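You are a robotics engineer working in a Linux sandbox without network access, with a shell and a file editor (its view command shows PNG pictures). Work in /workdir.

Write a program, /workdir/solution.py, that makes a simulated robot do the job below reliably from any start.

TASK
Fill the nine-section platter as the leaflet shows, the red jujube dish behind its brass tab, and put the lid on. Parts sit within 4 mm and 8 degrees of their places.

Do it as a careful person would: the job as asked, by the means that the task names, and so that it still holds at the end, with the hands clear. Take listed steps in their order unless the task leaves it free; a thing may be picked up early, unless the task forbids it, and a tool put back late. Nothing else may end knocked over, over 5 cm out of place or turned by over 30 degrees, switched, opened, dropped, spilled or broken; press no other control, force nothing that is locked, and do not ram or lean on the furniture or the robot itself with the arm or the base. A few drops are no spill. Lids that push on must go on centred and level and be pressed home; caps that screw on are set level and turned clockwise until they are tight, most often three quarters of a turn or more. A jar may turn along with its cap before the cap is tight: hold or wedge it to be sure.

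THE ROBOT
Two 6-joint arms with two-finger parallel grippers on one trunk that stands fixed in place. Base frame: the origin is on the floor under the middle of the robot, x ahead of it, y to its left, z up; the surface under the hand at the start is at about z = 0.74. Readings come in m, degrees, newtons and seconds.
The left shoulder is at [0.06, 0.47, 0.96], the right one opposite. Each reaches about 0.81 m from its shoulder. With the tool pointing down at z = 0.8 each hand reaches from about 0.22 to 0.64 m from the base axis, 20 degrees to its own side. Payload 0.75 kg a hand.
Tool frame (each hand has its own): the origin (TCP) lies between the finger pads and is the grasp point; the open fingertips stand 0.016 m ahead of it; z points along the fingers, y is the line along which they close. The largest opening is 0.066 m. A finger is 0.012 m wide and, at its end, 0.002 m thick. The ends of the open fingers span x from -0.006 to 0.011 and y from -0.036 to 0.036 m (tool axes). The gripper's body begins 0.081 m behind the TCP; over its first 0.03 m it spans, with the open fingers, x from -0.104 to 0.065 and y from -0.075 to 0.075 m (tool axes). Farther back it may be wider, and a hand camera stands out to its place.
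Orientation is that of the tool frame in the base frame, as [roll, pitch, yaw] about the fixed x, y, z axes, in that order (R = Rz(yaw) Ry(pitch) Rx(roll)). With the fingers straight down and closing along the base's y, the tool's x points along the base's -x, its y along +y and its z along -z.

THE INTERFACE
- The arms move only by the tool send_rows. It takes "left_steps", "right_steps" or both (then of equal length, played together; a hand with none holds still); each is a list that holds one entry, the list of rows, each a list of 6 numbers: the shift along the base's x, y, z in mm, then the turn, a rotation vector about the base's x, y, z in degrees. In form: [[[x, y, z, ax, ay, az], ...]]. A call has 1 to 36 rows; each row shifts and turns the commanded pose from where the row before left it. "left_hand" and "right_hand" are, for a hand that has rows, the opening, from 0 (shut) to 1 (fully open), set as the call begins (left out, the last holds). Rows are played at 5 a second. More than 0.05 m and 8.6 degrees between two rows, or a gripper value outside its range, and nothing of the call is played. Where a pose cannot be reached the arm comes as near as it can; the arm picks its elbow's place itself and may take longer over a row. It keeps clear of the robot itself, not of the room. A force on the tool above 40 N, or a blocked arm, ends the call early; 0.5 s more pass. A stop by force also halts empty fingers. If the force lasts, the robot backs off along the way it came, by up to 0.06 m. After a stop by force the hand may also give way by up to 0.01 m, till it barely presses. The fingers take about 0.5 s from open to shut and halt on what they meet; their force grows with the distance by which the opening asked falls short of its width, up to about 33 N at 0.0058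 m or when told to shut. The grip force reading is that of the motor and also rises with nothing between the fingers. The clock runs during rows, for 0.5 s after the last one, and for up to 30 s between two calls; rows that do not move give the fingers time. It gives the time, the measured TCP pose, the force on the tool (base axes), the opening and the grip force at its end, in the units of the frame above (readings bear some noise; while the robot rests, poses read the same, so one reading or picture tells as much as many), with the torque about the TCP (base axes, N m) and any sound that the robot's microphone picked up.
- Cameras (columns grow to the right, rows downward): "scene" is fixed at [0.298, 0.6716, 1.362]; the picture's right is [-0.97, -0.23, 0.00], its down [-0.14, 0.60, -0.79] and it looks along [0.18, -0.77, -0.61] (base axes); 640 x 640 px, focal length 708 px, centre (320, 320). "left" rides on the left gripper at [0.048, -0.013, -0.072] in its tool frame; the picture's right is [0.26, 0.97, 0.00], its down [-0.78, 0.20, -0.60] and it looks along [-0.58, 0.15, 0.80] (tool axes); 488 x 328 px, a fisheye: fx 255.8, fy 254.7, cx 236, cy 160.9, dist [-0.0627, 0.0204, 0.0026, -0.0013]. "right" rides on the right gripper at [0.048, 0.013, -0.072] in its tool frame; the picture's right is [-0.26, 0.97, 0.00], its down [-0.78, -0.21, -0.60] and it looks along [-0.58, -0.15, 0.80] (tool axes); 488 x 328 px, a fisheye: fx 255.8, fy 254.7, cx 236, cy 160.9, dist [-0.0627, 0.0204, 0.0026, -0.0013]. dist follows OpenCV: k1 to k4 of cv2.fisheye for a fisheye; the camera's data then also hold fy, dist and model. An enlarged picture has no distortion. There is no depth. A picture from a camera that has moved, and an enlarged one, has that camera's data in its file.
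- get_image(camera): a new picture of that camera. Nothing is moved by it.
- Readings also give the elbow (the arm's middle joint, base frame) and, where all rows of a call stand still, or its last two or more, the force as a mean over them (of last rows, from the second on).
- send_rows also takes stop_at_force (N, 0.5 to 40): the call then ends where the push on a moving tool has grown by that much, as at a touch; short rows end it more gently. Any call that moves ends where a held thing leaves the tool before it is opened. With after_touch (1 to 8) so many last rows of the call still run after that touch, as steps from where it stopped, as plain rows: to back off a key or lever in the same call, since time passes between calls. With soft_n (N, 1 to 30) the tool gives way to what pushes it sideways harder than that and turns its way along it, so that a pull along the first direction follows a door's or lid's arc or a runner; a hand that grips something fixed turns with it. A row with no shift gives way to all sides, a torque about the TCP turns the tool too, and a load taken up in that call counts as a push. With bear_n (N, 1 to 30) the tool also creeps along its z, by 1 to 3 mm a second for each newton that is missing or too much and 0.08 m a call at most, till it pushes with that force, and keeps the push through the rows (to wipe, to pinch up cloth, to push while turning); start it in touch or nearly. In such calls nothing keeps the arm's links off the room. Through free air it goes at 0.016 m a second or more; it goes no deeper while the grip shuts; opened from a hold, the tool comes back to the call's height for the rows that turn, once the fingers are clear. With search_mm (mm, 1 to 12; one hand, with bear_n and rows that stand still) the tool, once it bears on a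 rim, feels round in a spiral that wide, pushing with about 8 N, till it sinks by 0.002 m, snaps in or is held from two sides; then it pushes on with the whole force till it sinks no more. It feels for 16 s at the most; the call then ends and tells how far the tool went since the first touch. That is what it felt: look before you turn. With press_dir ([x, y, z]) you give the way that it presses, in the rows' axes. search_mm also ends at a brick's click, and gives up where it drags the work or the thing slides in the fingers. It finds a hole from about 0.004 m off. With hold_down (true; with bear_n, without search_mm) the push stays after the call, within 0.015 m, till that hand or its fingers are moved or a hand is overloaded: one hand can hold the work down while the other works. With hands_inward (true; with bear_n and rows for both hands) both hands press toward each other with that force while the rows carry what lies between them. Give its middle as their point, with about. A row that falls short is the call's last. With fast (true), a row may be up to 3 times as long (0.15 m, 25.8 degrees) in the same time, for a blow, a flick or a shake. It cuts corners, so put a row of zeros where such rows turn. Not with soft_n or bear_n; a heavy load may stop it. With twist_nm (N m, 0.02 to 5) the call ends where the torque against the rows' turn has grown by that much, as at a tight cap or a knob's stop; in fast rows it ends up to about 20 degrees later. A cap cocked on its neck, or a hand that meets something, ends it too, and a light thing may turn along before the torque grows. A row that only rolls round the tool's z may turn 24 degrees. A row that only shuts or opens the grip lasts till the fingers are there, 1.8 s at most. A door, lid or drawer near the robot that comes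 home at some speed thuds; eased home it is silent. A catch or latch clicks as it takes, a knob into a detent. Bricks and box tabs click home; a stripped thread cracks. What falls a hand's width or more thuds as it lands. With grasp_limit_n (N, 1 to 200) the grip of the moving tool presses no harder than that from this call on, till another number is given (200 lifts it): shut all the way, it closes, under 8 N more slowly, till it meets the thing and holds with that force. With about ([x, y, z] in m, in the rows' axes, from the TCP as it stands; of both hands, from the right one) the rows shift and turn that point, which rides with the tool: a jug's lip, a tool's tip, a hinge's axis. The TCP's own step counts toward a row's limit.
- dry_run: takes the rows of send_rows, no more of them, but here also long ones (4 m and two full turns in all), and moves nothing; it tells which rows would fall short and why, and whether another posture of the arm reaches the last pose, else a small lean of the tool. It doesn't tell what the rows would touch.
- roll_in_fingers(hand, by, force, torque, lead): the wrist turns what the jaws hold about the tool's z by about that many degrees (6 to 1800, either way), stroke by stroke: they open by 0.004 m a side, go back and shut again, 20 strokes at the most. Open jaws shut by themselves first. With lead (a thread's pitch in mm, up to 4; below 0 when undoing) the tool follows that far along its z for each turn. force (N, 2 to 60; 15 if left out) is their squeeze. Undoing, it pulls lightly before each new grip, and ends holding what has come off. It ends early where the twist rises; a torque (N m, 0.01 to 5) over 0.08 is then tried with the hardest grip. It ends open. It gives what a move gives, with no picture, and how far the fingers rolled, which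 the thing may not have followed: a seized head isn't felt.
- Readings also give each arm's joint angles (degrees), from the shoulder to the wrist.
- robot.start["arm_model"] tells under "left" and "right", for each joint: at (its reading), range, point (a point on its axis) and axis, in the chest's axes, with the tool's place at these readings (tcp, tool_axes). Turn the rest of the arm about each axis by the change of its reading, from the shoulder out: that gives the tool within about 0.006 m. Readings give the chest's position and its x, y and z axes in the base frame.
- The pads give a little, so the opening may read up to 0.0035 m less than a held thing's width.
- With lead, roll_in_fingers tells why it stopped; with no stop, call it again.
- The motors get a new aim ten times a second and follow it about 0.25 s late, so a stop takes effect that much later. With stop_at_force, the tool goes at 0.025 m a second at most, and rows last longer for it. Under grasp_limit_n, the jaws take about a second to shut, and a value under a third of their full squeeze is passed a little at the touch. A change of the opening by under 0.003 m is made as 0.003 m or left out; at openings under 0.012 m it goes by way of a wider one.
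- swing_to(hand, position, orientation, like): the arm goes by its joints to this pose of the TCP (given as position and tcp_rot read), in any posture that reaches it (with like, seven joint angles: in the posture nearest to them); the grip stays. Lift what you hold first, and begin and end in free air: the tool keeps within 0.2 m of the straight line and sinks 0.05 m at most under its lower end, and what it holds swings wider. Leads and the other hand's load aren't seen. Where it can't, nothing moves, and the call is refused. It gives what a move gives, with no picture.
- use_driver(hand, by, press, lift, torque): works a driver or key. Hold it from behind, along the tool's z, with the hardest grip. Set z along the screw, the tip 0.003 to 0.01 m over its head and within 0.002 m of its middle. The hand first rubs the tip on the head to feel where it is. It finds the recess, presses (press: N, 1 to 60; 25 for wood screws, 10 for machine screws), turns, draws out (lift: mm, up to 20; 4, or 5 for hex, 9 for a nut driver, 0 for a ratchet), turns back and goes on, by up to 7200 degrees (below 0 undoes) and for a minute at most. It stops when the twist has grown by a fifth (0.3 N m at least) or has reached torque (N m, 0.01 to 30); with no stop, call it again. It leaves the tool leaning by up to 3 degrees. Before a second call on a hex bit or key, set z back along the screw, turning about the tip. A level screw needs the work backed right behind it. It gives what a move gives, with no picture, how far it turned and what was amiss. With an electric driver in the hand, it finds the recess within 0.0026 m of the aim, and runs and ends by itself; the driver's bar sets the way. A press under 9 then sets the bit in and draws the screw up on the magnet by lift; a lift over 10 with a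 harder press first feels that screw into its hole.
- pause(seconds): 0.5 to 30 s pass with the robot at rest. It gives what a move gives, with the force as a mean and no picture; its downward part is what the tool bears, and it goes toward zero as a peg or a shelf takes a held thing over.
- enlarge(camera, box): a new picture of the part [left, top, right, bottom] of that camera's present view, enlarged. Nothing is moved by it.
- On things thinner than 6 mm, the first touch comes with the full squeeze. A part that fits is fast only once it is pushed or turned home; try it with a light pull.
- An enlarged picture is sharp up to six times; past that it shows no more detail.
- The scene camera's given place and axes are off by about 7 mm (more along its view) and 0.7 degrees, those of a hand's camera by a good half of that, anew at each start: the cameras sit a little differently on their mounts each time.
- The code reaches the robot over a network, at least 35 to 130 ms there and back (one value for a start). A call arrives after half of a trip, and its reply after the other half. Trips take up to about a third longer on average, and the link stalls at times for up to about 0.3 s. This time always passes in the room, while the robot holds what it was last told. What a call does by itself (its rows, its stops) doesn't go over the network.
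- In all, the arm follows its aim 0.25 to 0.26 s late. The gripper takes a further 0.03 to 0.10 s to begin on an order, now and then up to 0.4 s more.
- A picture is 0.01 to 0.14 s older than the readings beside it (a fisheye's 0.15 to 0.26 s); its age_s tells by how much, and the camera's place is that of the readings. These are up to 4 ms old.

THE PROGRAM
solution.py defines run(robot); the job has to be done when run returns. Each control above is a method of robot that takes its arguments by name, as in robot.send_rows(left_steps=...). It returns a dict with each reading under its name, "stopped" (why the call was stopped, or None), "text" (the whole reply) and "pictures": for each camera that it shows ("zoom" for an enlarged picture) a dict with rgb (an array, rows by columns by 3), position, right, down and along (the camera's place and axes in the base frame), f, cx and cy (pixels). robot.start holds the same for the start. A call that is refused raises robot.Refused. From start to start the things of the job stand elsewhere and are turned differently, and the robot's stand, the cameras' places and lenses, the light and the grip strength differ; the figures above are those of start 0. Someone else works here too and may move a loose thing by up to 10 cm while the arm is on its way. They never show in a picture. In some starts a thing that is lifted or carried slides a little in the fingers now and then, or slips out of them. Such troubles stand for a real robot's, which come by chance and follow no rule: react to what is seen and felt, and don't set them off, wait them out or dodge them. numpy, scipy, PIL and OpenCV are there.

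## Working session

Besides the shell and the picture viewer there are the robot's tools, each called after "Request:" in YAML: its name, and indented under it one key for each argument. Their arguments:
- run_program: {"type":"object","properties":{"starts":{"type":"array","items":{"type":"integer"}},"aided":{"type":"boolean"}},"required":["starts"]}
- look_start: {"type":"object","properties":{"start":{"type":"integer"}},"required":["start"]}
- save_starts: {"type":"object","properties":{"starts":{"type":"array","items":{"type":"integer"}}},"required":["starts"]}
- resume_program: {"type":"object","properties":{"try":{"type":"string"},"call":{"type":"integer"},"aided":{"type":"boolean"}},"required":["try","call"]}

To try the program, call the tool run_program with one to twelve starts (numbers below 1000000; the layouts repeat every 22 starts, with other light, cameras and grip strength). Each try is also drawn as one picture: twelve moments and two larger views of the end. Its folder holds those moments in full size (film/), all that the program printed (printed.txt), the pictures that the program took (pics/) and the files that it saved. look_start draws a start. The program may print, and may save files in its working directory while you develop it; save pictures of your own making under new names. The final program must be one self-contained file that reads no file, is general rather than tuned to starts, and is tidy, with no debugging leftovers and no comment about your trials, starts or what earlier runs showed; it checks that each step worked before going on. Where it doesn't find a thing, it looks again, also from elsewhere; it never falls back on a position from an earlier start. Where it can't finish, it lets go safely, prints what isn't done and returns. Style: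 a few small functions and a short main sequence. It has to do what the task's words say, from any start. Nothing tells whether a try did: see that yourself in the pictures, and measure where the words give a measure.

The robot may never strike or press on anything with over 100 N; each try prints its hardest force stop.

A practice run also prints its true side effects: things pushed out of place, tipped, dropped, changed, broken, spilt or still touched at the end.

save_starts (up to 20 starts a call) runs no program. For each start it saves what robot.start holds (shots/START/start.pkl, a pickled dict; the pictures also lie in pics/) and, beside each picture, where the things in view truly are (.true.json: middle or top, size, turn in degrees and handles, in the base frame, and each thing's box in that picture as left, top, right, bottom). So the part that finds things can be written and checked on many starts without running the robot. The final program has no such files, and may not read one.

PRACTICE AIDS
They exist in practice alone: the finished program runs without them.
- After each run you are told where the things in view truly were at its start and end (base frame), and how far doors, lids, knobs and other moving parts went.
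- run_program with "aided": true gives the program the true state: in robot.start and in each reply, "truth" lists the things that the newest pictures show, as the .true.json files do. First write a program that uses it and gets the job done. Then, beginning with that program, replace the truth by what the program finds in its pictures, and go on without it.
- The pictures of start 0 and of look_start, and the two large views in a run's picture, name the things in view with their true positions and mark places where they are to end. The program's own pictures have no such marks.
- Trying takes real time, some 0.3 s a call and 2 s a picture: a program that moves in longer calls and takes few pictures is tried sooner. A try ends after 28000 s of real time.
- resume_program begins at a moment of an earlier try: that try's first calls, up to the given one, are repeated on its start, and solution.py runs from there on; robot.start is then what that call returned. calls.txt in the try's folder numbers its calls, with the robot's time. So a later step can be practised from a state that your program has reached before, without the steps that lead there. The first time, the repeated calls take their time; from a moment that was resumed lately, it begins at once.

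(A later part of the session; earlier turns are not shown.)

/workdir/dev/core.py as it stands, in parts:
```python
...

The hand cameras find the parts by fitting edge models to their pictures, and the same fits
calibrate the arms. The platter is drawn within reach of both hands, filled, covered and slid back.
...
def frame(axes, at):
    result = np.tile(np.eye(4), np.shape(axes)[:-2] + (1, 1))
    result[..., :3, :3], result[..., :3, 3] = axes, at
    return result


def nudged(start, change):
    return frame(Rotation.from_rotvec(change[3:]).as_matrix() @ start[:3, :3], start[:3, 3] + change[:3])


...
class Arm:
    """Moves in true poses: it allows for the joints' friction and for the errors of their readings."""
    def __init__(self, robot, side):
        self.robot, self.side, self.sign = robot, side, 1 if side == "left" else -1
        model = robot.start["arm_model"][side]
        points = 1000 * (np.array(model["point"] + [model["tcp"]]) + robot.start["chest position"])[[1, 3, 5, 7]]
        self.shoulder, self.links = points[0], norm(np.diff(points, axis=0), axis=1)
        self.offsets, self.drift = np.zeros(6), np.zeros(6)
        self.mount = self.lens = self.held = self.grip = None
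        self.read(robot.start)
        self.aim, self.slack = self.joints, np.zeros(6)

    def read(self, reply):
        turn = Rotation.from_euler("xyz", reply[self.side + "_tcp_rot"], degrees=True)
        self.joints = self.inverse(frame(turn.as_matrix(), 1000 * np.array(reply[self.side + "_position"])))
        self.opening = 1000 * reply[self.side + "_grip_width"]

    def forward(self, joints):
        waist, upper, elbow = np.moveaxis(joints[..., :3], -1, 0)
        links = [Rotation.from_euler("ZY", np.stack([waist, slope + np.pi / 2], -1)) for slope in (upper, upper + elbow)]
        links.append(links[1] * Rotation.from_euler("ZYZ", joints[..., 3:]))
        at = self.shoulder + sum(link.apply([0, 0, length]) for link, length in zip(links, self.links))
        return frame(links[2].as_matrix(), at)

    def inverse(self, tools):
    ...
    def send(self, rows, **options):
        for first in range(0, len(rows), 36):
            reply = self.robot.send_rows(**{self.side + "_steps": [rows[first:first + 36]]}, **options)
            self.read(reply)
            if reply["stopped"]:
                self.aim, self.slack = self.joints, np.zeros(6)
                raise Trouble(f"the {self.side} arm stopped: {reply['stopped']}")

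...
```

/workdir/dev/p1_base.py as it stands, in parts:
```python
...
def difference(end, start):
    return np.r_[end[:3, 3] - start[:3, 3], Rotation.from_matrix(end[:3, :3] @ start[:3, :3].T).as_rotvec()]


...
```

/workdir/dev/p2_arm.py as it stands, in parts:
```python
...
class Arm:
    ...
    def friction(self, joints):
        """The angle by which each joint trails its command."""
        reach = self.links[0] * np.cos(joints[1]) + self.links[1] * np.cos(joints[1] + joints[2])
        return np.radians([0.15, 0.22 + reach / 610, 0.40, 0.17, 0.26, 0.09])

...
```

```bash
cd /workdir/runs/006_start0; head -c 9000 log.txt; echo ......; grep -E "PLAN|PICKED|PLACED|SLID|STOP|SOUND" log.txt | cut -c1-170
```

```text
[1 p-1]   move right miss [-2.7 -2.7  3.8  0.4  0.8 -0.1] F [0.6 1.3 1.8] w66.0
[3 p0]   move left miss [-2.2  3.3  5.6 -0.2  1.6  0.3] F [ 2.  -2.2 -0.5] w66.0
[5 p1]   move left miss [ 3.8 -1.9 -0.9  0.  -0.5  0.4] F [-0.1 -0.4 -2.3] w66.0
[6 p1]   move right miss [  1.    7.3 -16.6  -1.1  -0.6  -0.1] F [-4.3 -4.8 -1.5] w66.0
[7 p2] look right  |
[8 p2]   move right miss [-3.8  1.   6.7  1.2 -0.1 -0.9] F [2.7 0.9 0.1] w66.0
[9 p2]   move left miss [ 0.3 -3.8 -9.4  0.7 -0.7 -0.4] F [-2.3  4.5 -2.1] w66.0
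[10 p3] look left plat:0.97/437 !lid:0.64/76 rice:0.98/41 juju:1.00/42 pine:0.98/56 !pump:0.68/25 plat:0.98/415 rice:1.00/30 | plat err[-6.6  2.6 -0. ]1
[11 p3]   move left miss [-4.  -0.1  7.  -0.8  0.4  0.6] F [ 2.4 -1.5  0.8] w66.0
[12 p3]   move right miss [  2.2  -1.1 -13.7  -1.3  -0.1   0.2] F [-2.7 -0.7 -0.7] w66.0
[13 p4] look right !lid:0.46/106 !lid:0.49/124 pump:1.00/57 pers:1.00/43 blac:0.95/40 gink:1.00/43 plat:1.00/269 !juju:1.00/66 | plat err[-7.6  1.3  0. ]0
[14 p4]   move right miss [ 0.8  5.4  5.1  0.  -0.7  0.2] F [1.5 4.4 0.4] w66.0
[15 p5] look right swee:1.00/43 plat:0.99/160 !pine:1.00/27 | plat err[-5.7  2.3  0. ]0
[16 p5]   move right miss [ 1.3  1.6  3.3  1.5 -0.3 -0.5] F [ 2.8  1.1 -0.2] w66.0
[17 p5]   move left miss [ 0.3 -1.5 -6.2 -0.1 -0.8 -0.8] F [-2.2  1.5  0.1] w66.0
[18 p6] look left !ches:0.73/33 plat:0.99/240 rice:0.95/19 !pump:1.00/57 !pers:1.00/38 !blac:1.00/36 !gink:0.97/59 | plat err[-5.6  1.3 -0. ]0
[19 p6]   move left miss [-3.4  1.  -5.2 -0.   1.   0.2] F [-3.6  2.6 -1.6] w66.0
[20 p7] look left ches:1.00/26 rice:1.00/49 !pers:1.00/29 !blac:0.97/66 !ches:1.00/45 |
[21 p7]   move left miss [ 1.8  0.1  6.8 -0.2  0.1  0.1] F [ 2.2 -1.3 -0.8] w66.0
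[22 p7]   move right miss [ 0.7  2.3 -2.1 -0.3 -0.2  0.5] F [-1.3 -0.9 -1.4] w66.0
[23 p8] look right plat:0.98/178 !juju:1.00/30 !pine:1.00/64 !swee:1.00/8 | plat err[-5.2  2.1 -0. ]0
[23 p8] SURVEY lid:1.00/115 plat[536.5 -42.5 739.9] lid[ 515.7 -424.6  740. ] rice[602.3 152.4 746.4] pine[ 533.5 -238.1  746.7] pers[ 438.8 -234.3  747.6] gink[431.  143.1 747.8] juju[520.1 164.1 744.6] ches[519.3 274.3 745.8] pump[424.9 274.2 747.6] swee[ 628.4 -241.2  745.3] blac[613.1 273.7 747.2] [-0.3 -0.   0.   1.6  1.1  3.2] [ 0.4 -0.2  0.3 -0.5  2.2 -1.2]
[24 p8]   move right miss [-5.8 -0.8 -8.7 -1.   0.1 -0. ] F [1.3 1.3 0.7] w66.0
[25 p9] look right plat:0.97/463 | plat err[-5.2  2.3 -0.1]0
[26 p9]   hand 0.65 w43.0 0.1
[27 p9]   move right miss [ 1.2  1.9  1.4  0.1  0.1 -0.6] F [-3.3 -3.9  0.1] w43.0
[28 p9]   move right miss [-0.2 -0.8 -2.9  0.1 -0.   0.4] F [ 3.6  6.7 -2.5] w42.8
[29 p9]   move right miss [-1.  -0.7  0.6 -0.4 -0.3  0.1] F [ 1.2  1.3 -1.7] w43.0
[30 p9]   move right miss [11.8  2.   7.4  0.5 -1.3 -0.9] F [7.1 3.7 0.1] w42.8
[31 p9]   move right miss [-9.2  3.3 -5.3 -0.3  1.3  0.6] F [-0.7 -0.2 -2.3] w43.0
[32 p9]   hand 1 w66.0 0.1
[33 p10] look right plat:0.97/405 !pine:1.00/12 | plat err[-7.3  2.  -0. ]-0
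[33 p10] SLID [360.  -42.5] [371.7 -41.7 740. ]
[33 p10] PLAN persimmon right at [ 438.3 -233.5  747.5] turn 90 lean 0 seat
[34 p10]   move right miss [-0.6 -0.4  2.4 -0.9  0.4  0.5] F [0.2 0.7 1.4] w66.0
[35 p10]   move right miss [ 1.1  1.   1.7 -0.  -0.1 -0.2] F [ 2.   2.4 -0.5] w66.0
[36 p11] look right lid:0.97/70 pine:1.00/76 pers:1.00/88 | pers err[-6.6  1.8  0.1]-0
[37 p11]   move right miss [-1.8  1.9  0.   0.2 -0.1 -0.3] F [0.2 0.6 1.6] w66.0
[38 p11]   move right miss [ 0.2 -1.7  0.4 -0.5  0.1 -0.1] F [-3.5 -0.8  0. ] w66.0
[39 p11]   move right miss [ 1.2  0.7  0.3  0.2 -0.1 -0.1] F [0.4 1.  1.3] w66.0
[40 p11]   move right miss [ 0.8  0.5 -0.3  0.2 -0.1 -0.1] F [ 2.7  0.8 -1.6] w66.0
[41 p12] look right lid:0.97/79 !pine:1.00/48 pers:1.00/115 | pers err[-6.8  2.1  0.2]0
[42 p12]   move right miss [ 0.5  1.3 -1.6 -0.3  0.2  0.3] F [-4.1 -1.1  0.4] w66.0
[43 p12]   move right miss [-0.3  0.5 -2.7 -0.1  0.2 -0. ] F [ 3.5  1.3 -1.7] w66.0
[44 p12]   move right miss [-0.4 -1.1 -0.3 -0.3  0.4 -0.1] F [ 1.8  1.6 -1.7] w66.0
[45 p12]   move right miss [ 0.5  1.4  0.3  0.2 -0.5  0.1] F [ 2.9  2.  -1.8] w66.0
[46 p13] look right lid:0.99/79 !pine:1.00/47 pers:0.99/114 | pers err[-6.9  2.2  0.2]0
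[47 p13]   move right miss [ 2.6  0.6  2.6  0.1 -0.3 -0.2] F [-1.8 -1.   0.1] w66.0
[48 p13]   move right miss [-0.6  1.3 -0.4  0.   0.1  0.1] F [-0.3 -0.1  0.9] w66.0
[49 p13]   move right miss [ 0.6 -1.7 -0.4 -0.1  0.1  0. ] F [ 3.3  1.8 -2. ] w66.0
[50 p13]   move right miss [-1.   0.3 -0.1 -0.2  0.2  0.2] F [ 0.7 -1.1 -1. ] w66.0
[51 p13]   hand 0 w58.2 33.1
[52 p13]   move right miss [-1.2 -1.7 -4.4 -0.5  0.4  0.2] F [ 0.5 -0.5 -2.2] w58.2
[53 p14] look right lid:0.98/65 !pine:1.00/51 pers:0.98/111 | pers err[-5.7  1.5  0. ]0
[53 p14] PICKED persimmon grip [-0.6  1.4  0.   0.  -0.6  0.2]
[54 p14]   move right miss [0.9 2.5 1.9 2.1 0.9 0.2] F [ 0.5 -0.2  0.5] w58.2
[55 p14]   move right miss [ 1.1  0.4 -0.6  0.2 -0.1  0.3] F [-0.4 -0.5  0.2] w58.2
[56 p14]   move right miss [-1.7 -0.8 -1.8 -0.3  0.3 -0.2] F [ 1.7  1.3 -2.1] w58.2
[57 p14]   move right miss [ 1.9  0.4  0.5  0.4 -0.2 -0.3] F [-0.8 -0.6 -3.6] w58.2
[58 p14]   move right miss [-1.4 -1.4 -1.5 -0.2  0.4  0.1] F [ 3.6  2.9 -1.7] w58.2
[59 p15] look right plat:0.99/317 rice:0.98/43 !juju:1.00/13 pers:0.99/112 | plat err[-5.6  1.8  0.1]-0 pers err[-5.2  2.   0. ]-0
[60 p15]   move right miss [-0.5  2.3 -0.  -0.  -0.1  0.2] F [-1.1 -0.9 -3.2] w58.2
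[61 p15]   move right miss [-0.8 -0.8 -0.6 -0.   0.1  0.2] F [ 4.1  4.8 -2.1] w58.2
[62 p15]   move right miss [-0.1 -0.4  1.2 -0.   0.1 -0.3] F [-3.3 -4.1 -1.3] w58.2
[63 p15]   move right miss [ 1.1  0.1  0.3 -0.1 -0.3 -0.3] F [-2.9 -2.7 -0.8] w58.2
[64 p16] look right plat:0.99/312 rice:0.95/42 !juju:1.00/9 pers:0.99/112 | plat err[-5.6  1.8  0.1]-0 pers err[-4.9  1.7  0.4]1 TILT1
[65 p16]   move right miss [-0.5  2.2  1.9  0.6  0.2  0.4] F [0.6 1.3 0.8] w58.2
[66 p16]   move right miss [ 1.  -0.7 -0.7 -0.4 -0.4 -0.1] F [-0.1  0.9 -0.2] w58.2
[67 p16]   move right miss [-0.3 -0.3 -1.2  0.2  0.4 -0.1] F [ 2.1  1.9 -1.6] w58.2
[68 p16]   move right miss [ 0.5  0.2  0.3 -0.1 -0.1  0.3] F [ 0.2 -1.2 -2.7] w58.2
[69 p17] look right plat:0.98/304 rice:0.94/48 !juju:1.00/12 pers:0.98/112 | plat err[-5.5  1.8  0.1]-0 pers err[-5.   1.4 -0.1]0 TILT1
[70 p17]   move right miss [-1.8  0.8  1.  -0.  -0.1  0.3] F [ 0.8 -0.1  0.1] w58.2
[71 p17]   move right miss [-0.   0.5 -0.1  0.1  0.4 -0.4] F [-1.9 -0.9  0.1] w58.2
[72 p17]   move right miss [ 0.   0.4 -1.  -0.3 -0.3  0.3] F [ 2.8  3.9 -2.9] w58.2
[73 p17]   move right miss [-0.7 -0.8 -1.8 -0.1  0.2 -0.1] F [ 3.   4.5 -2. ] w58.2
[74 p18] look right plat:0.96/298 rice:0.96/52 !juju:1.00/13 pers:0.98/112 | plat err[-5.6  1.8  0.1]-0 pers err[-5.   2.3 -0.4]1
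[75 p18]   move right miss [ 0.8  1.   1.   0.2 -0.2 -0.1] F [-2.7 -3.6 -1.5] w58.2
[76 p18]   move right miss [-0.3 -0.   0.6 -0.2 -0.   0.1] F [ 0.2 -0.6 -0.2] w58.2
[77 p18]   move right miss [-0.5 -0.2 -0.1 -0.2  0.1  0.1] F [-0.2  0.4  0.2] w58.2
[78 p18]   move right miss [ 0.3  0.2 -0.7  0.3  0.1 -0. ] F [ 3.2  4.4 -1.9] w58.2
[79 p19] look right plat:0.97/295 rice:0.88/52 !juju:1.00/13 pers:0.98/112 | plat err[-5.6  1.8  0.1]-0 pers err[-5.   1.4 -0.5]1 TILT1
[80 p19]   move right miss [-0.2 -0.1  0.6  0.1 -0.2  0.1] F [ 0.  -0.9  4.8] w58.2
[81 p20] look right plat:0.98/290 !rice:0.91/43 !juju:1.00/14 pers:0.97/99 | plat err[-5.7  2.   0.2]-0 pers err[-5.5  1.9  0.1]1 TILT1
[82 p20]   hand 1 w66.0 0.0
[83 p20]   move right miss [ 1.3  1.9  1.8  0.2  0.  -0.2] F [-0.4  0.1 -1.9] w66.0
[84 p21] look right plat:0.98/337 rice:0.92/48 pers:1.00/101 juju:1.00/19 | plat err[-5.5  2.   0.2]-0 pers err[-5.4  2.  -0. ]1
[84 p21] PLACED persimmon [-0.1 -0.9  0.  -0.1  0.3  0.1]
[84 p21] PLAN pumpkin seed left at [425.  274.3 747.5] turn 90 lean 0 spot [235.  90.]
[85 p21]   move right miss [ 0.1 -1.6 10.6  0.3 -0.7 -0.3] F [ 2.5  1.2 -0.9] w66.0
[86 p21]   move left miss [-4.   1.8 -2.8  0.5  1.3 -0.6] F [0.6 0.4 1.5] w66.0
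[87 p21]   move left miss [-1.  -1.7 -0.9  0.2  0.3 -0.1] F [-0.2 -0.2 -2.4] w66.0
[88 p22] look left plat:0.99/160 gink:1.00/51 juju:1.00/46 ches:0.97/60 pump:1.00/94 | plat err[-5.7  2.   0.1]-0 pump err[-7.   2.7  0.4]0
[89 p22]   move left miss [-1.7  1.3  2.8 -0.5 -0.1 -0.3] F [-0.2 -0.4  1.4] w66.0
[90 p22]   move left miss [ 0.5 -0.2 -0.1 -0.1  0.1  0.2] F [-3.   2.  -0.4] w66.0
[91 p23] look left plat:0.99/151 gink:1.00/58 juju:1.00/51 ches:1.00/38 pump:1.00/117 | plat err[-5.9  2.1  0.1]-0 pump err[-7.1  2.4  0.3]0
[92 p23]   move left miss [ 0.1 -0.3 -1.3 -0.1 -0.  -0. ] F [1.  0.1 0.6] w66.0
[93 p23]   move left miss [ 0.   0.5 -0.3  0.2  0.2 -0.1] F [-1.4  0.5 -1. ] w66.0
[94 p23]   hand 0 w58.2 33.2
[95 p23]   move left miss [ 0.4 -0.1 -3.  -0.   0.   0.3] F [-0.2 -0.5 -2.9] w58.2
[96 p24] look left plat:0.98/122 gink:1.00/58 juju:1.00/46 ches:1.00/38 pump:0.98/110 | plat err[-6.1  1.9  0.1]0 pump err[-7.3  2.3 -0.2]1
[96 p24] PICKED pumpkin seed grip [ 0.9 -0.3 -0.6 -0.3 -0.1 -0.1]
[97 p24]   move left ......
[33 p10] SLID [360.  -42.5] [371.7 -41.7 740. ]
[33 p10] PLAN persimmon right at [ 438.3 -233.5  747.5] turn 90 lean 0 seat
[53 p14] PICKED persimmon grip [-0.6  1.4  0.   0.  -0.6  0.2]
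[84 p21] PLACED persimmon [-0.1 -0.9  0.  -0.1  0.3  0.1]
[84 p21] PLAN pumpkin seed left at [425.  274.3 747.5] turn 90 lean 0 spot [235.  90.]
[96 p24] PICKED pumpkin seed grip [ 0.9 -0.3 -0.6 -0.3 -0.1 -0.1]
[104 p27] PLACED pumpkin seed [-0.3  2.3  0.   0.3  0.1 -0.1]
[104 p27] PLAN pumpkin seed right at [234.7  92.3 740. ] turn -90 lean 10 seat
[119 p30] PICKED pumpkin seed grip [ 0.6  0.4  0.7 -0.1  0.3 -0.1]
[137 p35] PLACED pumpkin seed [ 0.8 -0.1 -0.2  0.1 -0.3 -0.5]
[137 p35] PLAN pine nut right at [ 532.9 -237.9  746.5] turn -90 lean 0 seat
[164 p41] PICKED pine nut grip [0.5 1.1 0.2 0.1 0.1 0.1]
[208 p51] PLACED pine nut [ 0.5 -2.   1.6 -2.2 -1.1  0.2]
[208 p51] PLAN jujube left at [518.5 162.4 746.4] turn 90 lean 10 seat
[235 p57] PICKED jujube grip [ 0.9 -0.1 -0.5 -0.2 -0.3  0.3]
[256 p62] PLACED jujube [-2.5  2.   3.3  1.   0.1 -0.1]
[256 p62] PLAN jujube right at [307.5 -42.3 752.4] turn -90 lean 10 seat
[271 p65] PICKED jujube grip [ 0.6  0.3  3.5 -1.4  0.6 -0.1]
[303 p73] PLACED jujube [-0.3  1.7 -0.6  0.9 -0.4 -0.5]
[303 p73] PLAN chestnut left at [517.8 272.2 746.8] turn 90 lean 0 seat
[319 p76] PICKED chestnut grip [1.1 2.  1.9 0.4 0.6 0.1]
[359 p85] PLACED chestnut [-0.2  0.4  0.  -0.5 -0.1  0.1]
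[359 p85] PLAN sweet potato right at [ 628.  -240.3  745.8] turn -90 lean 30 seat
[380 p89] PICKED sweet potato grip [ 0.4  1.2  2.1 -0.9  0.  -0.2]
[440 p102] PLACED sweet potato [-1.3 -0.1  1.4 -2.6 -0.6 -2.5]
[440 p102] PLAN ginkgo left at [431.5 142.4 747.5] turn -90 lean 10 seat
[452 p105] PICKED ginkgo grip [-1.1 -1.2 -0.1  0.5 -0.6  0.1]
[496 p115] PLACED ginkgo [-0.4 -0.6  0.  -0.   0.6 -0. ]
[496 p115] PLAN black bean left at [611.7 272.2 746.4] turn 180 lean 10 spot [235.  90.]
[522 p121] PICKED black bean grip [-0.9  1.  -0.   0.2 -0.  -0.2]
[530 p124] PLACED black bean [ 1.6 -0.5  0.6 -0.2 -0.  -0. ]
[530 p124] PLAN black bean right at [236.6  89.5 740.6] turn 90 lean 10 seat
[544 p127] PICKED black bean grip [-0.4 -4.4 -3.5 -1.   0.4  0.4]
[578 p135] PLACED black bean [-1.1 -0.1 -0.1  0.1 -0.1  0. ]
[578 p135] PLAN rice sweet left at [601.7 149.5 745.4] turn -45 lean 17 seat
[599 p139] PICKED rice sweet grip [ 0.5 -1.9  1.5 -0.2 -0.1  0.2]
```

View /workdir/runs/006_start0/film.png

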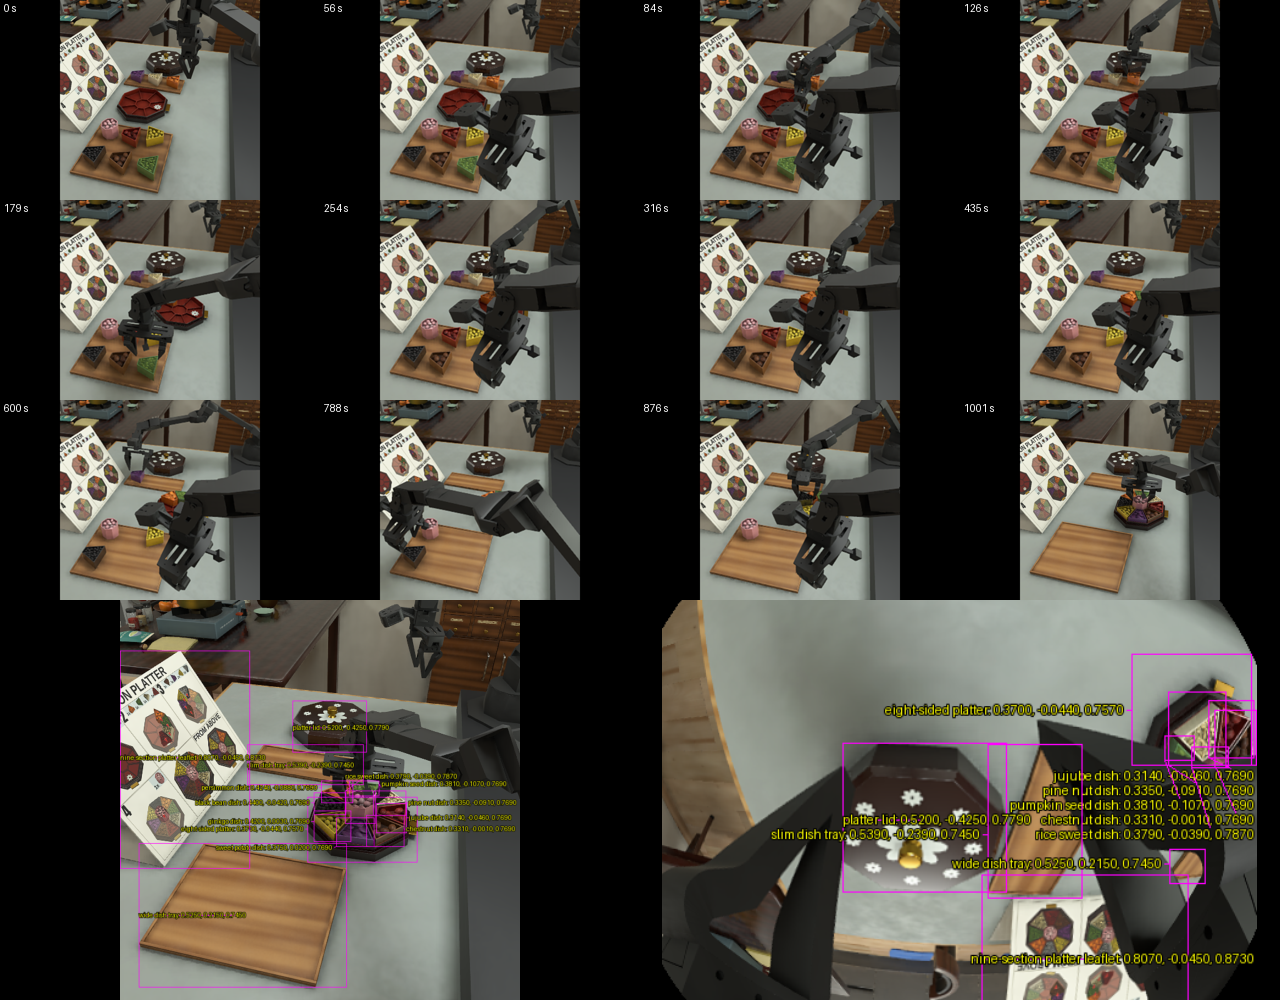

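```bash
cd /workdir/dev; cat > fr.py <<'E'
import pickle
from core import *
np.set_printoptions(precision=2,suppress=True,linewidth=200)
class R: pass
def series(path,side):
    start,calls,_=pickle.load(open(path,'rb')); r=R(); r.start=start; a=Arm(r,side); C=a.forward(a.joints); out=[]; mount=None; clock=0
    for k,(name,kw,rep) in enumerate(calls):
        if name=='send_rows':
            rows=kw.get(side+'_steps',[[]])[0]; path_=[]
            for row in rows: C=nudged(C,np.array(row)*np.repeat([1,np.pi/180],3)); path_.append(a.inverse(C))
            a.read(rep); out.append(dict(k=k+1,kind='move' if rows else 'other',path=np.array(path_),cmd=a.inverse(C),q=a.joints,t=rep['clock'],F=rep[side+'_force'],w=a.opening))
        elif kw.get('camera')==side:
            p=rep['pictures']['zoom']; told=frame(Rotation.from_matrix(np.c_[p['right'],p['down'],p['along']]).as_matrix(),1000*np.array(p['position']))
            if mount is None: mount=inv(a.forward(a.joints))@told
            out.append(dict(k=k+1,kind='pic',path=np.array([]),cmd=a.inverse(C),q=a.inverse(told@inv(mount)),t=None))
    return out,a
if __name__=='__main__':
    S,a=series('../runs/006_start0/log.pkl','right'); pq=pc=None
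    for s in S:
        if pq is not None and 33<s['k']<86: print(s['k'],s['kind'],len(s['path']),s['t'],'dcmd',np.degrees(s['cmd']-pc),'dq',np.degrees(s['q']-pq),'e',np.degrees(s['cmd']-s['q']))
        pq,pc=s['q'],s['cmd']
E
python fr.py
```

```text
34 move 28 102.0 dcmd [-35.57  -0.79   6.19  10.99   1.47  51.24] dq [-35.03  -2.65   4.75  10.36   3.33  51.32] e [-0.59  0.35  0.37  1.34 -1.16 -0.75]
35 move 4 103.3 dcmd [-0.24 -1.97  0.65  0.64 -1.33 -0.07] dq [-0.18 -0.03  0.19  0.56 -0.96  0.24] e [-0.65 -1.59  0.82  1.41 -1.53 -1.07]
36 pic 0 None dcmd [0. 0. 0. 0. 0. 0.] dq [-0.11 -0.39  0.67  0.01 -0.44 -0.1 ] e [-0.54 -1.2   0.16  1.4  -1.09 -0.97]
37 move 10 106.3 dcmd [ 0.46  5.94  1.33  0.18 -5.09 -0.36] dq [ 0.45  3.88  1.64  0.31 -5.4   0.12] e [-0.52  0.86 -0.15  1.27 -0.78 -1.45]
38 move 4 107.6 dcmd [-0.59  0.17 -1.11 -0.47  0.83 -0.49] dq [-0.29  0.18 -0.44 -0.66  0.74 -0.1 ] e [-0.82  0.84 -0.82  1.47 -0.69 -1.84]
39 move 4 109.0 dcmd [ 0.03 -0.57  0.93  0.87 -0.95 -0.39] dq [-0.06  0.06 -0.09  0.68 -0.46 -0.46] e [-0.73  0.21  0.2   1.66 -1.18 -1.77]
40 move 4 110.3 dcmd [ 0.34 -1.43  0.22 -0.48  0.31  0.25] dq [ 0.02  0.01  0.13 -0.   -0.14  0.02] e [-0.41 -1.23  0.29  1.18 -0.73 -1.54]
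41 pic 0 None dcmd [0. 0. 0. 0. 0. 0.] dq [-0.13 -0.38  0.65  0.06 -0.36 -0.17] e [-0.28 -0.85 -0.35  1.12 -0.37 -1.37]
42 move 4 112.1 dcmd [ 0.21  2.13 -1.25 -0.24  0.6   0.25] dq [ 0.38  0.73 -1.   -0.4   0.71  0.22] e [-0.45  0.55 -0.6   1.27 -0.48 -1.34]
43 move 4 113.4 dcmd [-0.47 -2.4   1.35  0.49 -0.87  0.03] dq [-0.11 -0.07  0.42  0.22 -0.44  0.06] e [-0.81 -1.78  0.33  1.55 -0.92 -1.37]
44 move 4 114.8 dcmd [-0.06 -0.42  0.13 -0.41  0.6  -0.13] dq [-0.14 -0.28 -0.06 -0.11  0.6   0.02] e [-0.73 -1.92  0.52  1.25 -0.92 -1.52]
45 move 4 116.2 dcmd [ 0.38 -0.15  0.19  0.28 -1.04 -0.14] dq [ 0.24 -0.27  0.35 -0.06 -1.06  0.09] e [-0.59 -1.8   0.36  1.59 -0.9  -1.75]
46 pic 0 None dcmd [0. 0. 0. 0. 0. 0.] dq [-0.11 -0.31  0.54  0.06 -0.34 -0.16] e [-0.48 -1.49 -0.18  1.53 -0.56 -1.58]
47 move 6 118.4 dcmd [-0.31  4.31 -1.16  0.15 -1.47 -0.05] dq [-0.15  2.33 -0.81  0.03 -1.23  0.06] e [-0.64  0.49 -0.53  1.65 -0.8  -1.69]
48 move 4 119.7 dcmd [ 0.35  0.09  1.25  0.02 -0.24 -0.11] dq [ 0.25  0.21  0.33  0.11 -0.14 -0.12] e [-0.54  0.37  0.4   1.55 -0.9  -1.68]
49 move 4 121.1 dcmd [-0.45 -2.02  0.13 -0.44 -0.11  0.04] dq [-0.37 -0.06  0.11 -0.11 -0.01 -0.2 ] e [-0.62 -1.59  0.42  1.23 -1.   -1.45]
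50 move 4 122.4 dcmd [ 0.51 -0.06  0.02  0.11 -0.1   0.36] dq [ 0.34 -0.   -0.07 -0.06  0.21  0.18] e [-0.45 -1.64  0.51  1.4  -1.3  -1.26]
51 move 5 124.2 dcmd [0. 0. 0. 0. 0. 0.] dq [ 0.02 -0.12  0.14  0.11 -0.28  0.05] e [-0.47 -1.52  0.37  1.28 -1.02 -1.31]
52 move 7 126.1 dcmd [-0.   -2.87 -1.46 -0.12  4.05  0.05] dq [-0.01 -2.37 -0.55 -0.3   3.49  0.03] e [-0.46 -2.03 -0.55  1.46 -0.46 -1.3 ]
53 pic 0 None dcmd [0. 0. 0. 0. 0. 0.] dq [-0.08 -0.29  0.51 -0.08 -0.32  0.  ] e [-0.38 -1.74 -1.06  1.54 -0.14 -1.3 ]
54 move 28 132.7 dcmd [  15.92   14.98  -29.87   -0.61   16.55 -119.78] dq [  15.24   12.68  -30.55    1.63   16.36 -121.34] e [ 0.3   0.56 -0.38 -0.7   0.05  0.26]
55 move 5 134.2 dcmd [ 0.68  0.26 -0.92 -2.24  1.23  1.74] dq [ 0.61  0.38 -0.23 -2.21  0.51  1.27] e [ 0.37  0.44 -1.08 -0.73  0.78  0.73]
56 move 4 135.6 dcmd [ 0.07 -2.3   0.91 -0.03  0.21  0.38] dq [ 0.15 -0.04  0.34 -0.05  0.32  0.66] e [ 0.28 -1.82 -0.51 -0.71  0.66  0.45]
57 move 4 136.9 dcmd [-0.39 -0.08 -1.03  0.12 -0.64 -0.46] dq [-0.25 -0.05 -0.38  0.16 -0.37 -0.2 ] e [ 0.15 -1.84 -1.16 -0.75  0.39  0.19]
58 move 4 138.3 dcmd [ 0.47 -0.02  0.94 -0.24  0.77 -0.08] dq [ 0.15 -0.02  0.46 -0.05  0.36 -0.25] e [ 0.47 -1.84 -0.68 -0.94  0.81  0.35]
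59 pic 0 None dcmd [0. 0. 0. 0. 0. 0.] dq [-0.08 -0.08  0.18 -0.01 -0.11 -0.03] e [ 0.55 -1.76 -0.86 -0.93  0.92  0.38]
60 move 4 140.1 dcmd [ 0.   -0.29 -0.68 -0.07 -1.24  0.34] dq [ 0.24 -0.02 -0.56 -0.13 -0.51  0.25] e [ 0.31 -2.03 -0.99 -0.86  0.2   0.47]
61 move 4 141.5 dcmd [-0.53 -0.27  1.14  0.41 -0.21 -0.28] dq [-0.24 -0.43  0.92  0.1  -0.39 -0.27] e [ 0.03 -1.87 -0.77 -0.56  0.38  0.46]
62 move 4 142.8 dcmd [ 0.06  2.33 -1.21 -0.25  0.71  0.35] dq [-0.02  0.04 -0.44 -0.01  0.41  0.47] e [ 0.11  0.42 -1.54 -0.8   0.68  0.34]
63 move 4 144.2 dcmd [ 0.19  0.11  0.43 -0.15 -0.75 -0.48] dq [ 0.06  0.17 -0.14 -0.31 -0.24  0.07] e [ 0.24  0.36 -0.96 -0.65  0.17 -0.21]
64 pic 0 None dcmd [0. 0. 0. 0. 0. 0.] dq [-0.07 -0.2   0.31 -0.01 -0.19 -0.1 ] e [ 0.31  0.56 -1.27 -0.64  0.36 -0.11]
65 move 7 146.6 dcmd [ 0.2   1.87  1.26  0.57 -2.43 -0.13] dq [ 0.13  1.76  0.68  0.76 -2.44 -0.66] e [ 0.38  0.67 -0.69 -0.83  0.37  0.43]
66 move 4 147.9 dcmd [-0.11  0.11  0.18 -0.87  0.07  0.71] dq [ 0.06  0.24  0.09 -1.13  0.03  0.9 ] e [ 0.21  0.54 -0.61 -0.57  0.41  0.23]
67 move 4 149.3 dcmd [-0.28 -2.31  0.09  0.94 -0.09 -0.55] dq [-0.24 -0.03  0.17  1.09 -0.09 -0.57] e [ 0.17 -1.73 -0.69 -0.72  0.41  0.25]
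68 move 4 150.6 dcmd [ 0.46 -0.09 -0.88 -0.83  0.59  0.38] dq [ 0.19 -0.05 -0.22 -0.63  0.13 -0.06] e [ 0.44 -1.77 -1.34 -0.92  0.87  0.7 ]
69 pic 0 None dcmd [0. 0. 0. 0. 0. 0.] dq [-0.07 -0.06  0.09  0.07 -0.06 -0.06] e [ 0.51 -1.71 -1.43 -0.99  0.93  0.75]
70 move 6 152.9 dcmd [ 0.    3.48  1.42  0.46 -2.42  0.22] dq [ 0.24  1.03  0.93  0.01 -2.01  0.16] e [ 0.27  0.73 -0.93 -0.54  0.52  0.81]
71 move 4 154.2 dcmd [-0.54  0.26 -1.1   0.11  0.63  0.06] dq [-0.35  0.46 -0.68  0.53  0.45  0.22] e [ 0.08  0.53 -1.36 -0.96  0.69  0.65]
72 move 4 155.6 dcmd [ 0.41 -2.38  1.17 -0.76 -0.86 -0.34] dq [ 0.29 -0.04  0.28 -0.86 -0.4  -0.13] e [ 0.2  -1.81 -0.46 -0.86  0.23  0.44]
73 move 4 157.0 dcmd [-0.48 -0.16  0.1   0.78  0.5  -0.03] dq [-0.22 -0.05  0.25  0.53  0.03 -0.05] e [-0.06 -1.93 -0.62 -0.61  0.69  0.46]
74 pic 0 None dcmd [0. 0. 0. 0. 0. 0.] dq [-0.04 -0.13  0.18  0.01 -0.09 -0.01] e [-0.03 -1.8  -0.8  -0.62  0.78  0.47]
75 move 4 158.8 dcmd [ 0.47  2.36 -1.41 -0.64  0.52  0.4 ] dq [ 0.19  0.14 -0.74 -0.32  0.32  0.3 ] e [ 0.26  0.42 -1.47 -0.94  0.98  0.58]
76 move 4 160.1 dcmd [-0.1   0.04  0.93  0.1   0.12 -0.25] dq [ 0.06  0.01  0.06 -0.13  0.32  0.  ] e [ 0.1   0.45 -0.61 -0.71  0.78  0.32]
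77 move 4 161.5 dcmd [-0.29  0.03  0.07  0.4  -0.72 -0.08] dq [-0.03  0.08 -0.01  0.1   0.04 -0.08] e [-0.16  0.41 -0.53 -0.41  0.03  0.32]
78 move 4 162.8 dcmd [-0.04 -1.76  0.08  0.04 -0.23 -0.  ] dq [-0.16 -0.04  0.21  0.35 -0.55 -0.19] e [-0.05 -1.31 -0.66 -0.72  0.35  0.5 ]
79 pic 0 None dcmd [0. 0. 0. 0. 0. 0.] dq [-0.08 -0.14  0.18  0.03 -0.12 -0.08] e [ 0.03 -1.18 -0.84 -0.75  0.47  0.58]
80 move 7 165.3 dcmd [ 0.52  3.27 -0.   -0.75 -1.32  0.52] dq [ 0.26  1.29  0.43 -0.5  -1.67  0.32] e [ 0.29  0.8  -1.28 -1.    0.81  0.78]
81 pic 0 None dcmd [0. 0. 0. 0. 0. 0.] dq [-0.07 -0.14  0.17  0.07 -0.04 -0.1 ] e [ 0.36  0.93 -1.45 -1.07  0.86  0.89]
82 move 5 167.4 dcmd [0. 0. 0. 0. 0. 0.] dq [ 0.04  0.39 -0.2  -0.21  0.22  0.14] e [ 0.31  0.55 -1.25 -0.86  0.64  0.75]
83 move 8 169.5 dcmd [-0.   -5.31 -2.    0.2   4.89 -0.26] dq [-0.02 -2.86 -2.13  0.19  4.9   0.03] e [ 0.33 -1.91 -1.12 -0.85  0.64  0.47]
84 pic 0 None dcmd [0. 0. 0. 0. 0. 0.] dq [-0.06 -0.03  0.08 -0.04 -0.06 -0.09] e [ 0.39 -1.88 -1.2  -0.82  0.7   0.56]
85 move 23 175.3 dcmd [-31.4  -61.11  61.97   1.07   0.49  -4.49] dq [-31.56 -62.92  60.21   1.03   1.98  -4.73] e [ 0.56 -0.07  0.56 -0.78 -0.79  0.81]
```

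```bash
cd /workdir/dev; cat > t18.py <<'E'
from fr import *
start,calls,_=pickle.load(open('../runs/006_start0/log.pkl','rb')); r=R(); r.start=start
for side in('right','left'):
    a=Arm(r,side); out=[]
    def told(p): return frame(Rotation.from_matrix(np.c_[p['right'],p['down'],p['along']]).as_matrix(),1000*np.array(p['position']))
    print('start',(inv(a.forward(a.joints))@told(start['pictures'][side]))[:3,3])
    for k,(name,kw,rep) in enumerate(calls):
        if name=='send_rows': a.read(rep); last=rep
        elif kw['camera']==side:
            M=inv(a.forward(a.joints))@told(rep['pictures']['zoom']); out.append(M)
    D=np.array([difference(M,out[-1])*np.repeat([1,57.3],3) for M in out]); print(out[-1][:3,3]); print(D[:12]); print(D[1:].mean(0),D[1:].std(0))
print({k:v for k,v in last.items() if k not in('truth','text')}); print({k:v for k,v in rep['pictures']['zoom'].items() if k!='rgb'}); print(rep['text'][:400])
E
python t18.py
```

```text
start [ 49.1   11.81 -71.44]
[ 49.21  13.64 -71.64]
[[-0.13 -0.29  0.39 -0.05 -0.03 -0.01]
 [-0.01 -1.48  0.14 -0.07 -0.08  0.02]
 [-0.1  -1.37 -0.06 -0.15 -0.03 -0.04]
 [ 0.14 -1.6  -0.02 -0.14 -0.04 -0.02]
 [-0.02 -1.73 -0.05 -0.08 -0.06 -0.07]
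 [-0.08 -1.53  0.13 -0.1  -0.02  0.01]
 [ 0.01 -1.98 -0.1  -0.18 -0.04 -0.04]
 [-1.79 -1.71  0.22 -0.19  0.05  0.  ]
 [-1.86 -1.83  0.05 -0.11  0.05 -0.02]
 [-1.55 -1.51  0.15 -0.13  0.06 -0.03]
 [-1.54 -1.39  0.28 -0.16 -0.05  0.02]
 [ 0.31 -0.99  0.53 -0.04 -0.05  0.03]]
[-0.13 -0.56  0.02 -0.06 -0.04 -0.03] [0.6  0.77 0.25 0.05 0.05 0.03]
start [ 47.89 -12.54 -73.68]
[ 48.41 -12.1  -73.79]
[[ 0.4  -0.02  0.11  0.    0.01  0.01]
 [-1.06 -0.49  0.17  0.04 -0.06 -0.06]
 [-0.83 -0.79  0.33  0.02 -0.09 -0.05]
 [-0.63 -0.49  0.43  0.04 -0.03  0.03]
 [ 0.18 -0.3   0.41  0.04  0.05 -0.  ]
 [ 0.06 -0.45  0.04  0.04  0.08 -0.05]
 [-0.09 -0.05  0.31  0.07  0.03  0.01]
 [ 0.17 -0.02  0.44  0.    0.07 -0.01]
 [ 0.   -0.14 -0.02  0.01  0.03 -0.01]
 [ 0.19 -0.29 -0.03  0.03  0.   -0.07]
 [ 0.   -0.37  0.09  0.04  0.07  0.02]
 [-0.15 -0.41  0.33 -0.01 -0.01  0.01]]
[-0.23 -0.38  0.16  0.04  0.01 -0.02] [0.36 0.24 0.17 0.03 0.05 0.03]
{'stopped': None, 'clock': 1001.4, 'left_position': [0.3763, -0.0501, 0.8242], 'left_tcp_rot': [177.4, 18.6, 91.8], 'left_force': [2.0, -5.2, -2.2], 'left_mean force': [3.12, -4.92, -1.47], 'left_ft_torque': [0.01, 0.05, 0.02], 'left_grip_width': 0.0572, 'left_grasp_force': 33.1, 'left_joint angles': [56.2, 49.1, 0.0, 60.0, 9.2, 54.0, -35.9], 'left_elbow': [0.208, 0.2492, 1.1121], 'right_position': [0.3031, -0.4033, 0.9662], 'right_tcp_rot': [-177.7, 3.0, -155.7], 'right_force': [0.4, 0.2, -0.2], 'right_mean force': [0.15, -0.16, -0.35], 'right_ft_torque': [0.03, -0.01, -0.03], 'right_grip_width': 0.066, 'right_grasp_force': 0.1, 'right_joint angles': [16.8, -19.3, 0.0, 128.3, -2.0, 67.8, -6.7], 'right_elbow': [0.0191, -0.4818, 1.2629], "left joints allow a turn about the tool's z of": [140.0, -210.0], 'chest position': [0.0001, 0.0002, 0.96], 'chest axes':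 [[1.0, 0.0, 0.0], [0.0, 1.0, 0.0], [0.0, 0.0, 1.0]], 'pictures': {}}
{'position': array([0.36, 0.02, 0.88]), 'right': array([ 0.96,  0.29, -0.04]), 'down': array([ 0.19, -0.54,  0.82]), 'along': array([ 0.21, -0.79, -0.57]), 'f': 247.1, 'cx': 243.8, 'cy': 236.7, 'age_s': 0.25}
0.97 times; it has an f, cx and cy of its own
```

```bash
cd /workdir/dev; cat > t19.py <<'E'
from fr import *
import sys
for path in sys.argv[1:]:
  for side in('right','left'):
    S,a=series(path,side); S=[s for s in S if s['kind']=='move']; print(side)
    for j in range(6):
        rows=[];seg=0
        for p,s in zip(S,S[1:]):
            dq=np.degrees(s['q']-p['q']); 
            if abs(dq).max()>7: seg+=1; continue
            if abs(dq[j])>.15 and abs(np.array(s['F'])[2])<6: rows.append((seg,np.sign(dq[j]),np.degrees(s['cmd']-s['q'])[j],abs(dq[j]),np.degrees(a.friction(s['q']))[j]))
        r=np.array(rows); segs=np.unique(r[:,0]); A=np.c_[r[:,1]*r[:,4],r[:,1]*r[:,4]*(r[:,3]>1),r[:,0,None]==segs]
        x=np.linalg.lstsq(A,r[:,2],rcond=None)[0]; res=r[:,2]-A@x; same=r[1:,0]==r[:-1,0]; ss=same&(r[1:,1]==r[:-1,1])
        print(' j',j,len(r),'band x%.2f, big %+.2f'%(x[0],x[1]),'sd %.3f'%np.sqrt((res**2).sum()/(len(r)-A.shape[1])),'diff sd same dir %.3f, reversed %.3f'%(np.diff(res)[ss].std(),np.diff(res)[same&~ss].std()))
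E
python t19.py ../runs/006_start0/log.pkl; python - <<'E'
import pickle,numpy as np
start,calls,_=pickle.load(open('/workdir/runs/006_start0/log.pkl','rb'))
print([c[2]['right_joint angles'] for c in calls[34:50] if c[0]=='send_rows'])
E
```

```text
right
 j 0 101 band x0.66, big -0.00 sd 0.102 diff sd same dir 0.178, reversed 0.112
 j 1 99 band x1.17, big -0.00 sd 0.310 diff sd same dir 0.403, reversed 0.428
 j 2 203 band x0.77, big -0.36 sd 0.377 diff sd same dir 0.495, reversed 0.367
 j 3 177 band x0.46, big -0.44 sd 0.165 diff sd same dir 0.278, reversed 0.181
 j 4 204 band x0.53, big +0.06 sd 0.288 diff sd same dir 0.407, reversed 0.318
 j 5 133 band x1.30, big -0.72 sd 0.257 diff sd same dir 0.360, reversed 0.289
left
 j 0 68 band x0.60, big -0.00 sd 0.093 diff sd same dir 0.109, reversed 0.110
 j 1 98 band x1.14, big +0.16 sd 0.205 diff sd same dir 0.221, reversed 0.304
 j 2 166 band x0.66, big -0.33 sd 0.436 diff sd same dir 0.562, reversed 0.415
 j 3 132 band x0.44, big +0.16 sd 0.184 diff sd same dir 0.340, reversed 0.184
 j 4 171 band x0.53, big -0.28 sd 0.282 diff sd same dir 0.383, reversed 0.312
 j 5 113 band x1.04, big -0.39 sd 0.205 diff sd same dir 0.269, reversed 0.225
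[[31.4, 27.2, 0.0, 94.2, -0.9, 57.7, 117.0], [31.7, 30.6, 0.0, 96.4, -0.6, 51.9, 117.1], [31.4, 30.9, 0.0, 95.9, -1.3, 52.8, 116.9], [31.3, 30.9, 0.0, 95.8, -0.6, 52.2, 116.4], [31.3, 30.9, 0.0, 96.0, -0.5, 52.1, 116.4], [31.6, 31.2, 0.0, 95.7, -0.9, 52.4, 116.5], [31.5, 31.2, 0.0, 96.0, -0.7, 52.0, 116.5], [31.4, 30.9, 0.0, 96.1, -0.8, 52.5, 116.6], [31.6, 30.6, 0.0, 96.3, -0.8, 51.6, 116.6], [31.3, 32.7, 0.0, 96.0, -0.7, 50.1, 116.5], [31.6, 32.9, 0.0, 96.4, -0.7, 49.8, 116.4], [31.2, 32.8, 0.0, 96.5, -0.8, 49.9, 116.2], [31.5, 32.8, 0.0, 96.5, -0.8, 50.0, 116.4]]
```

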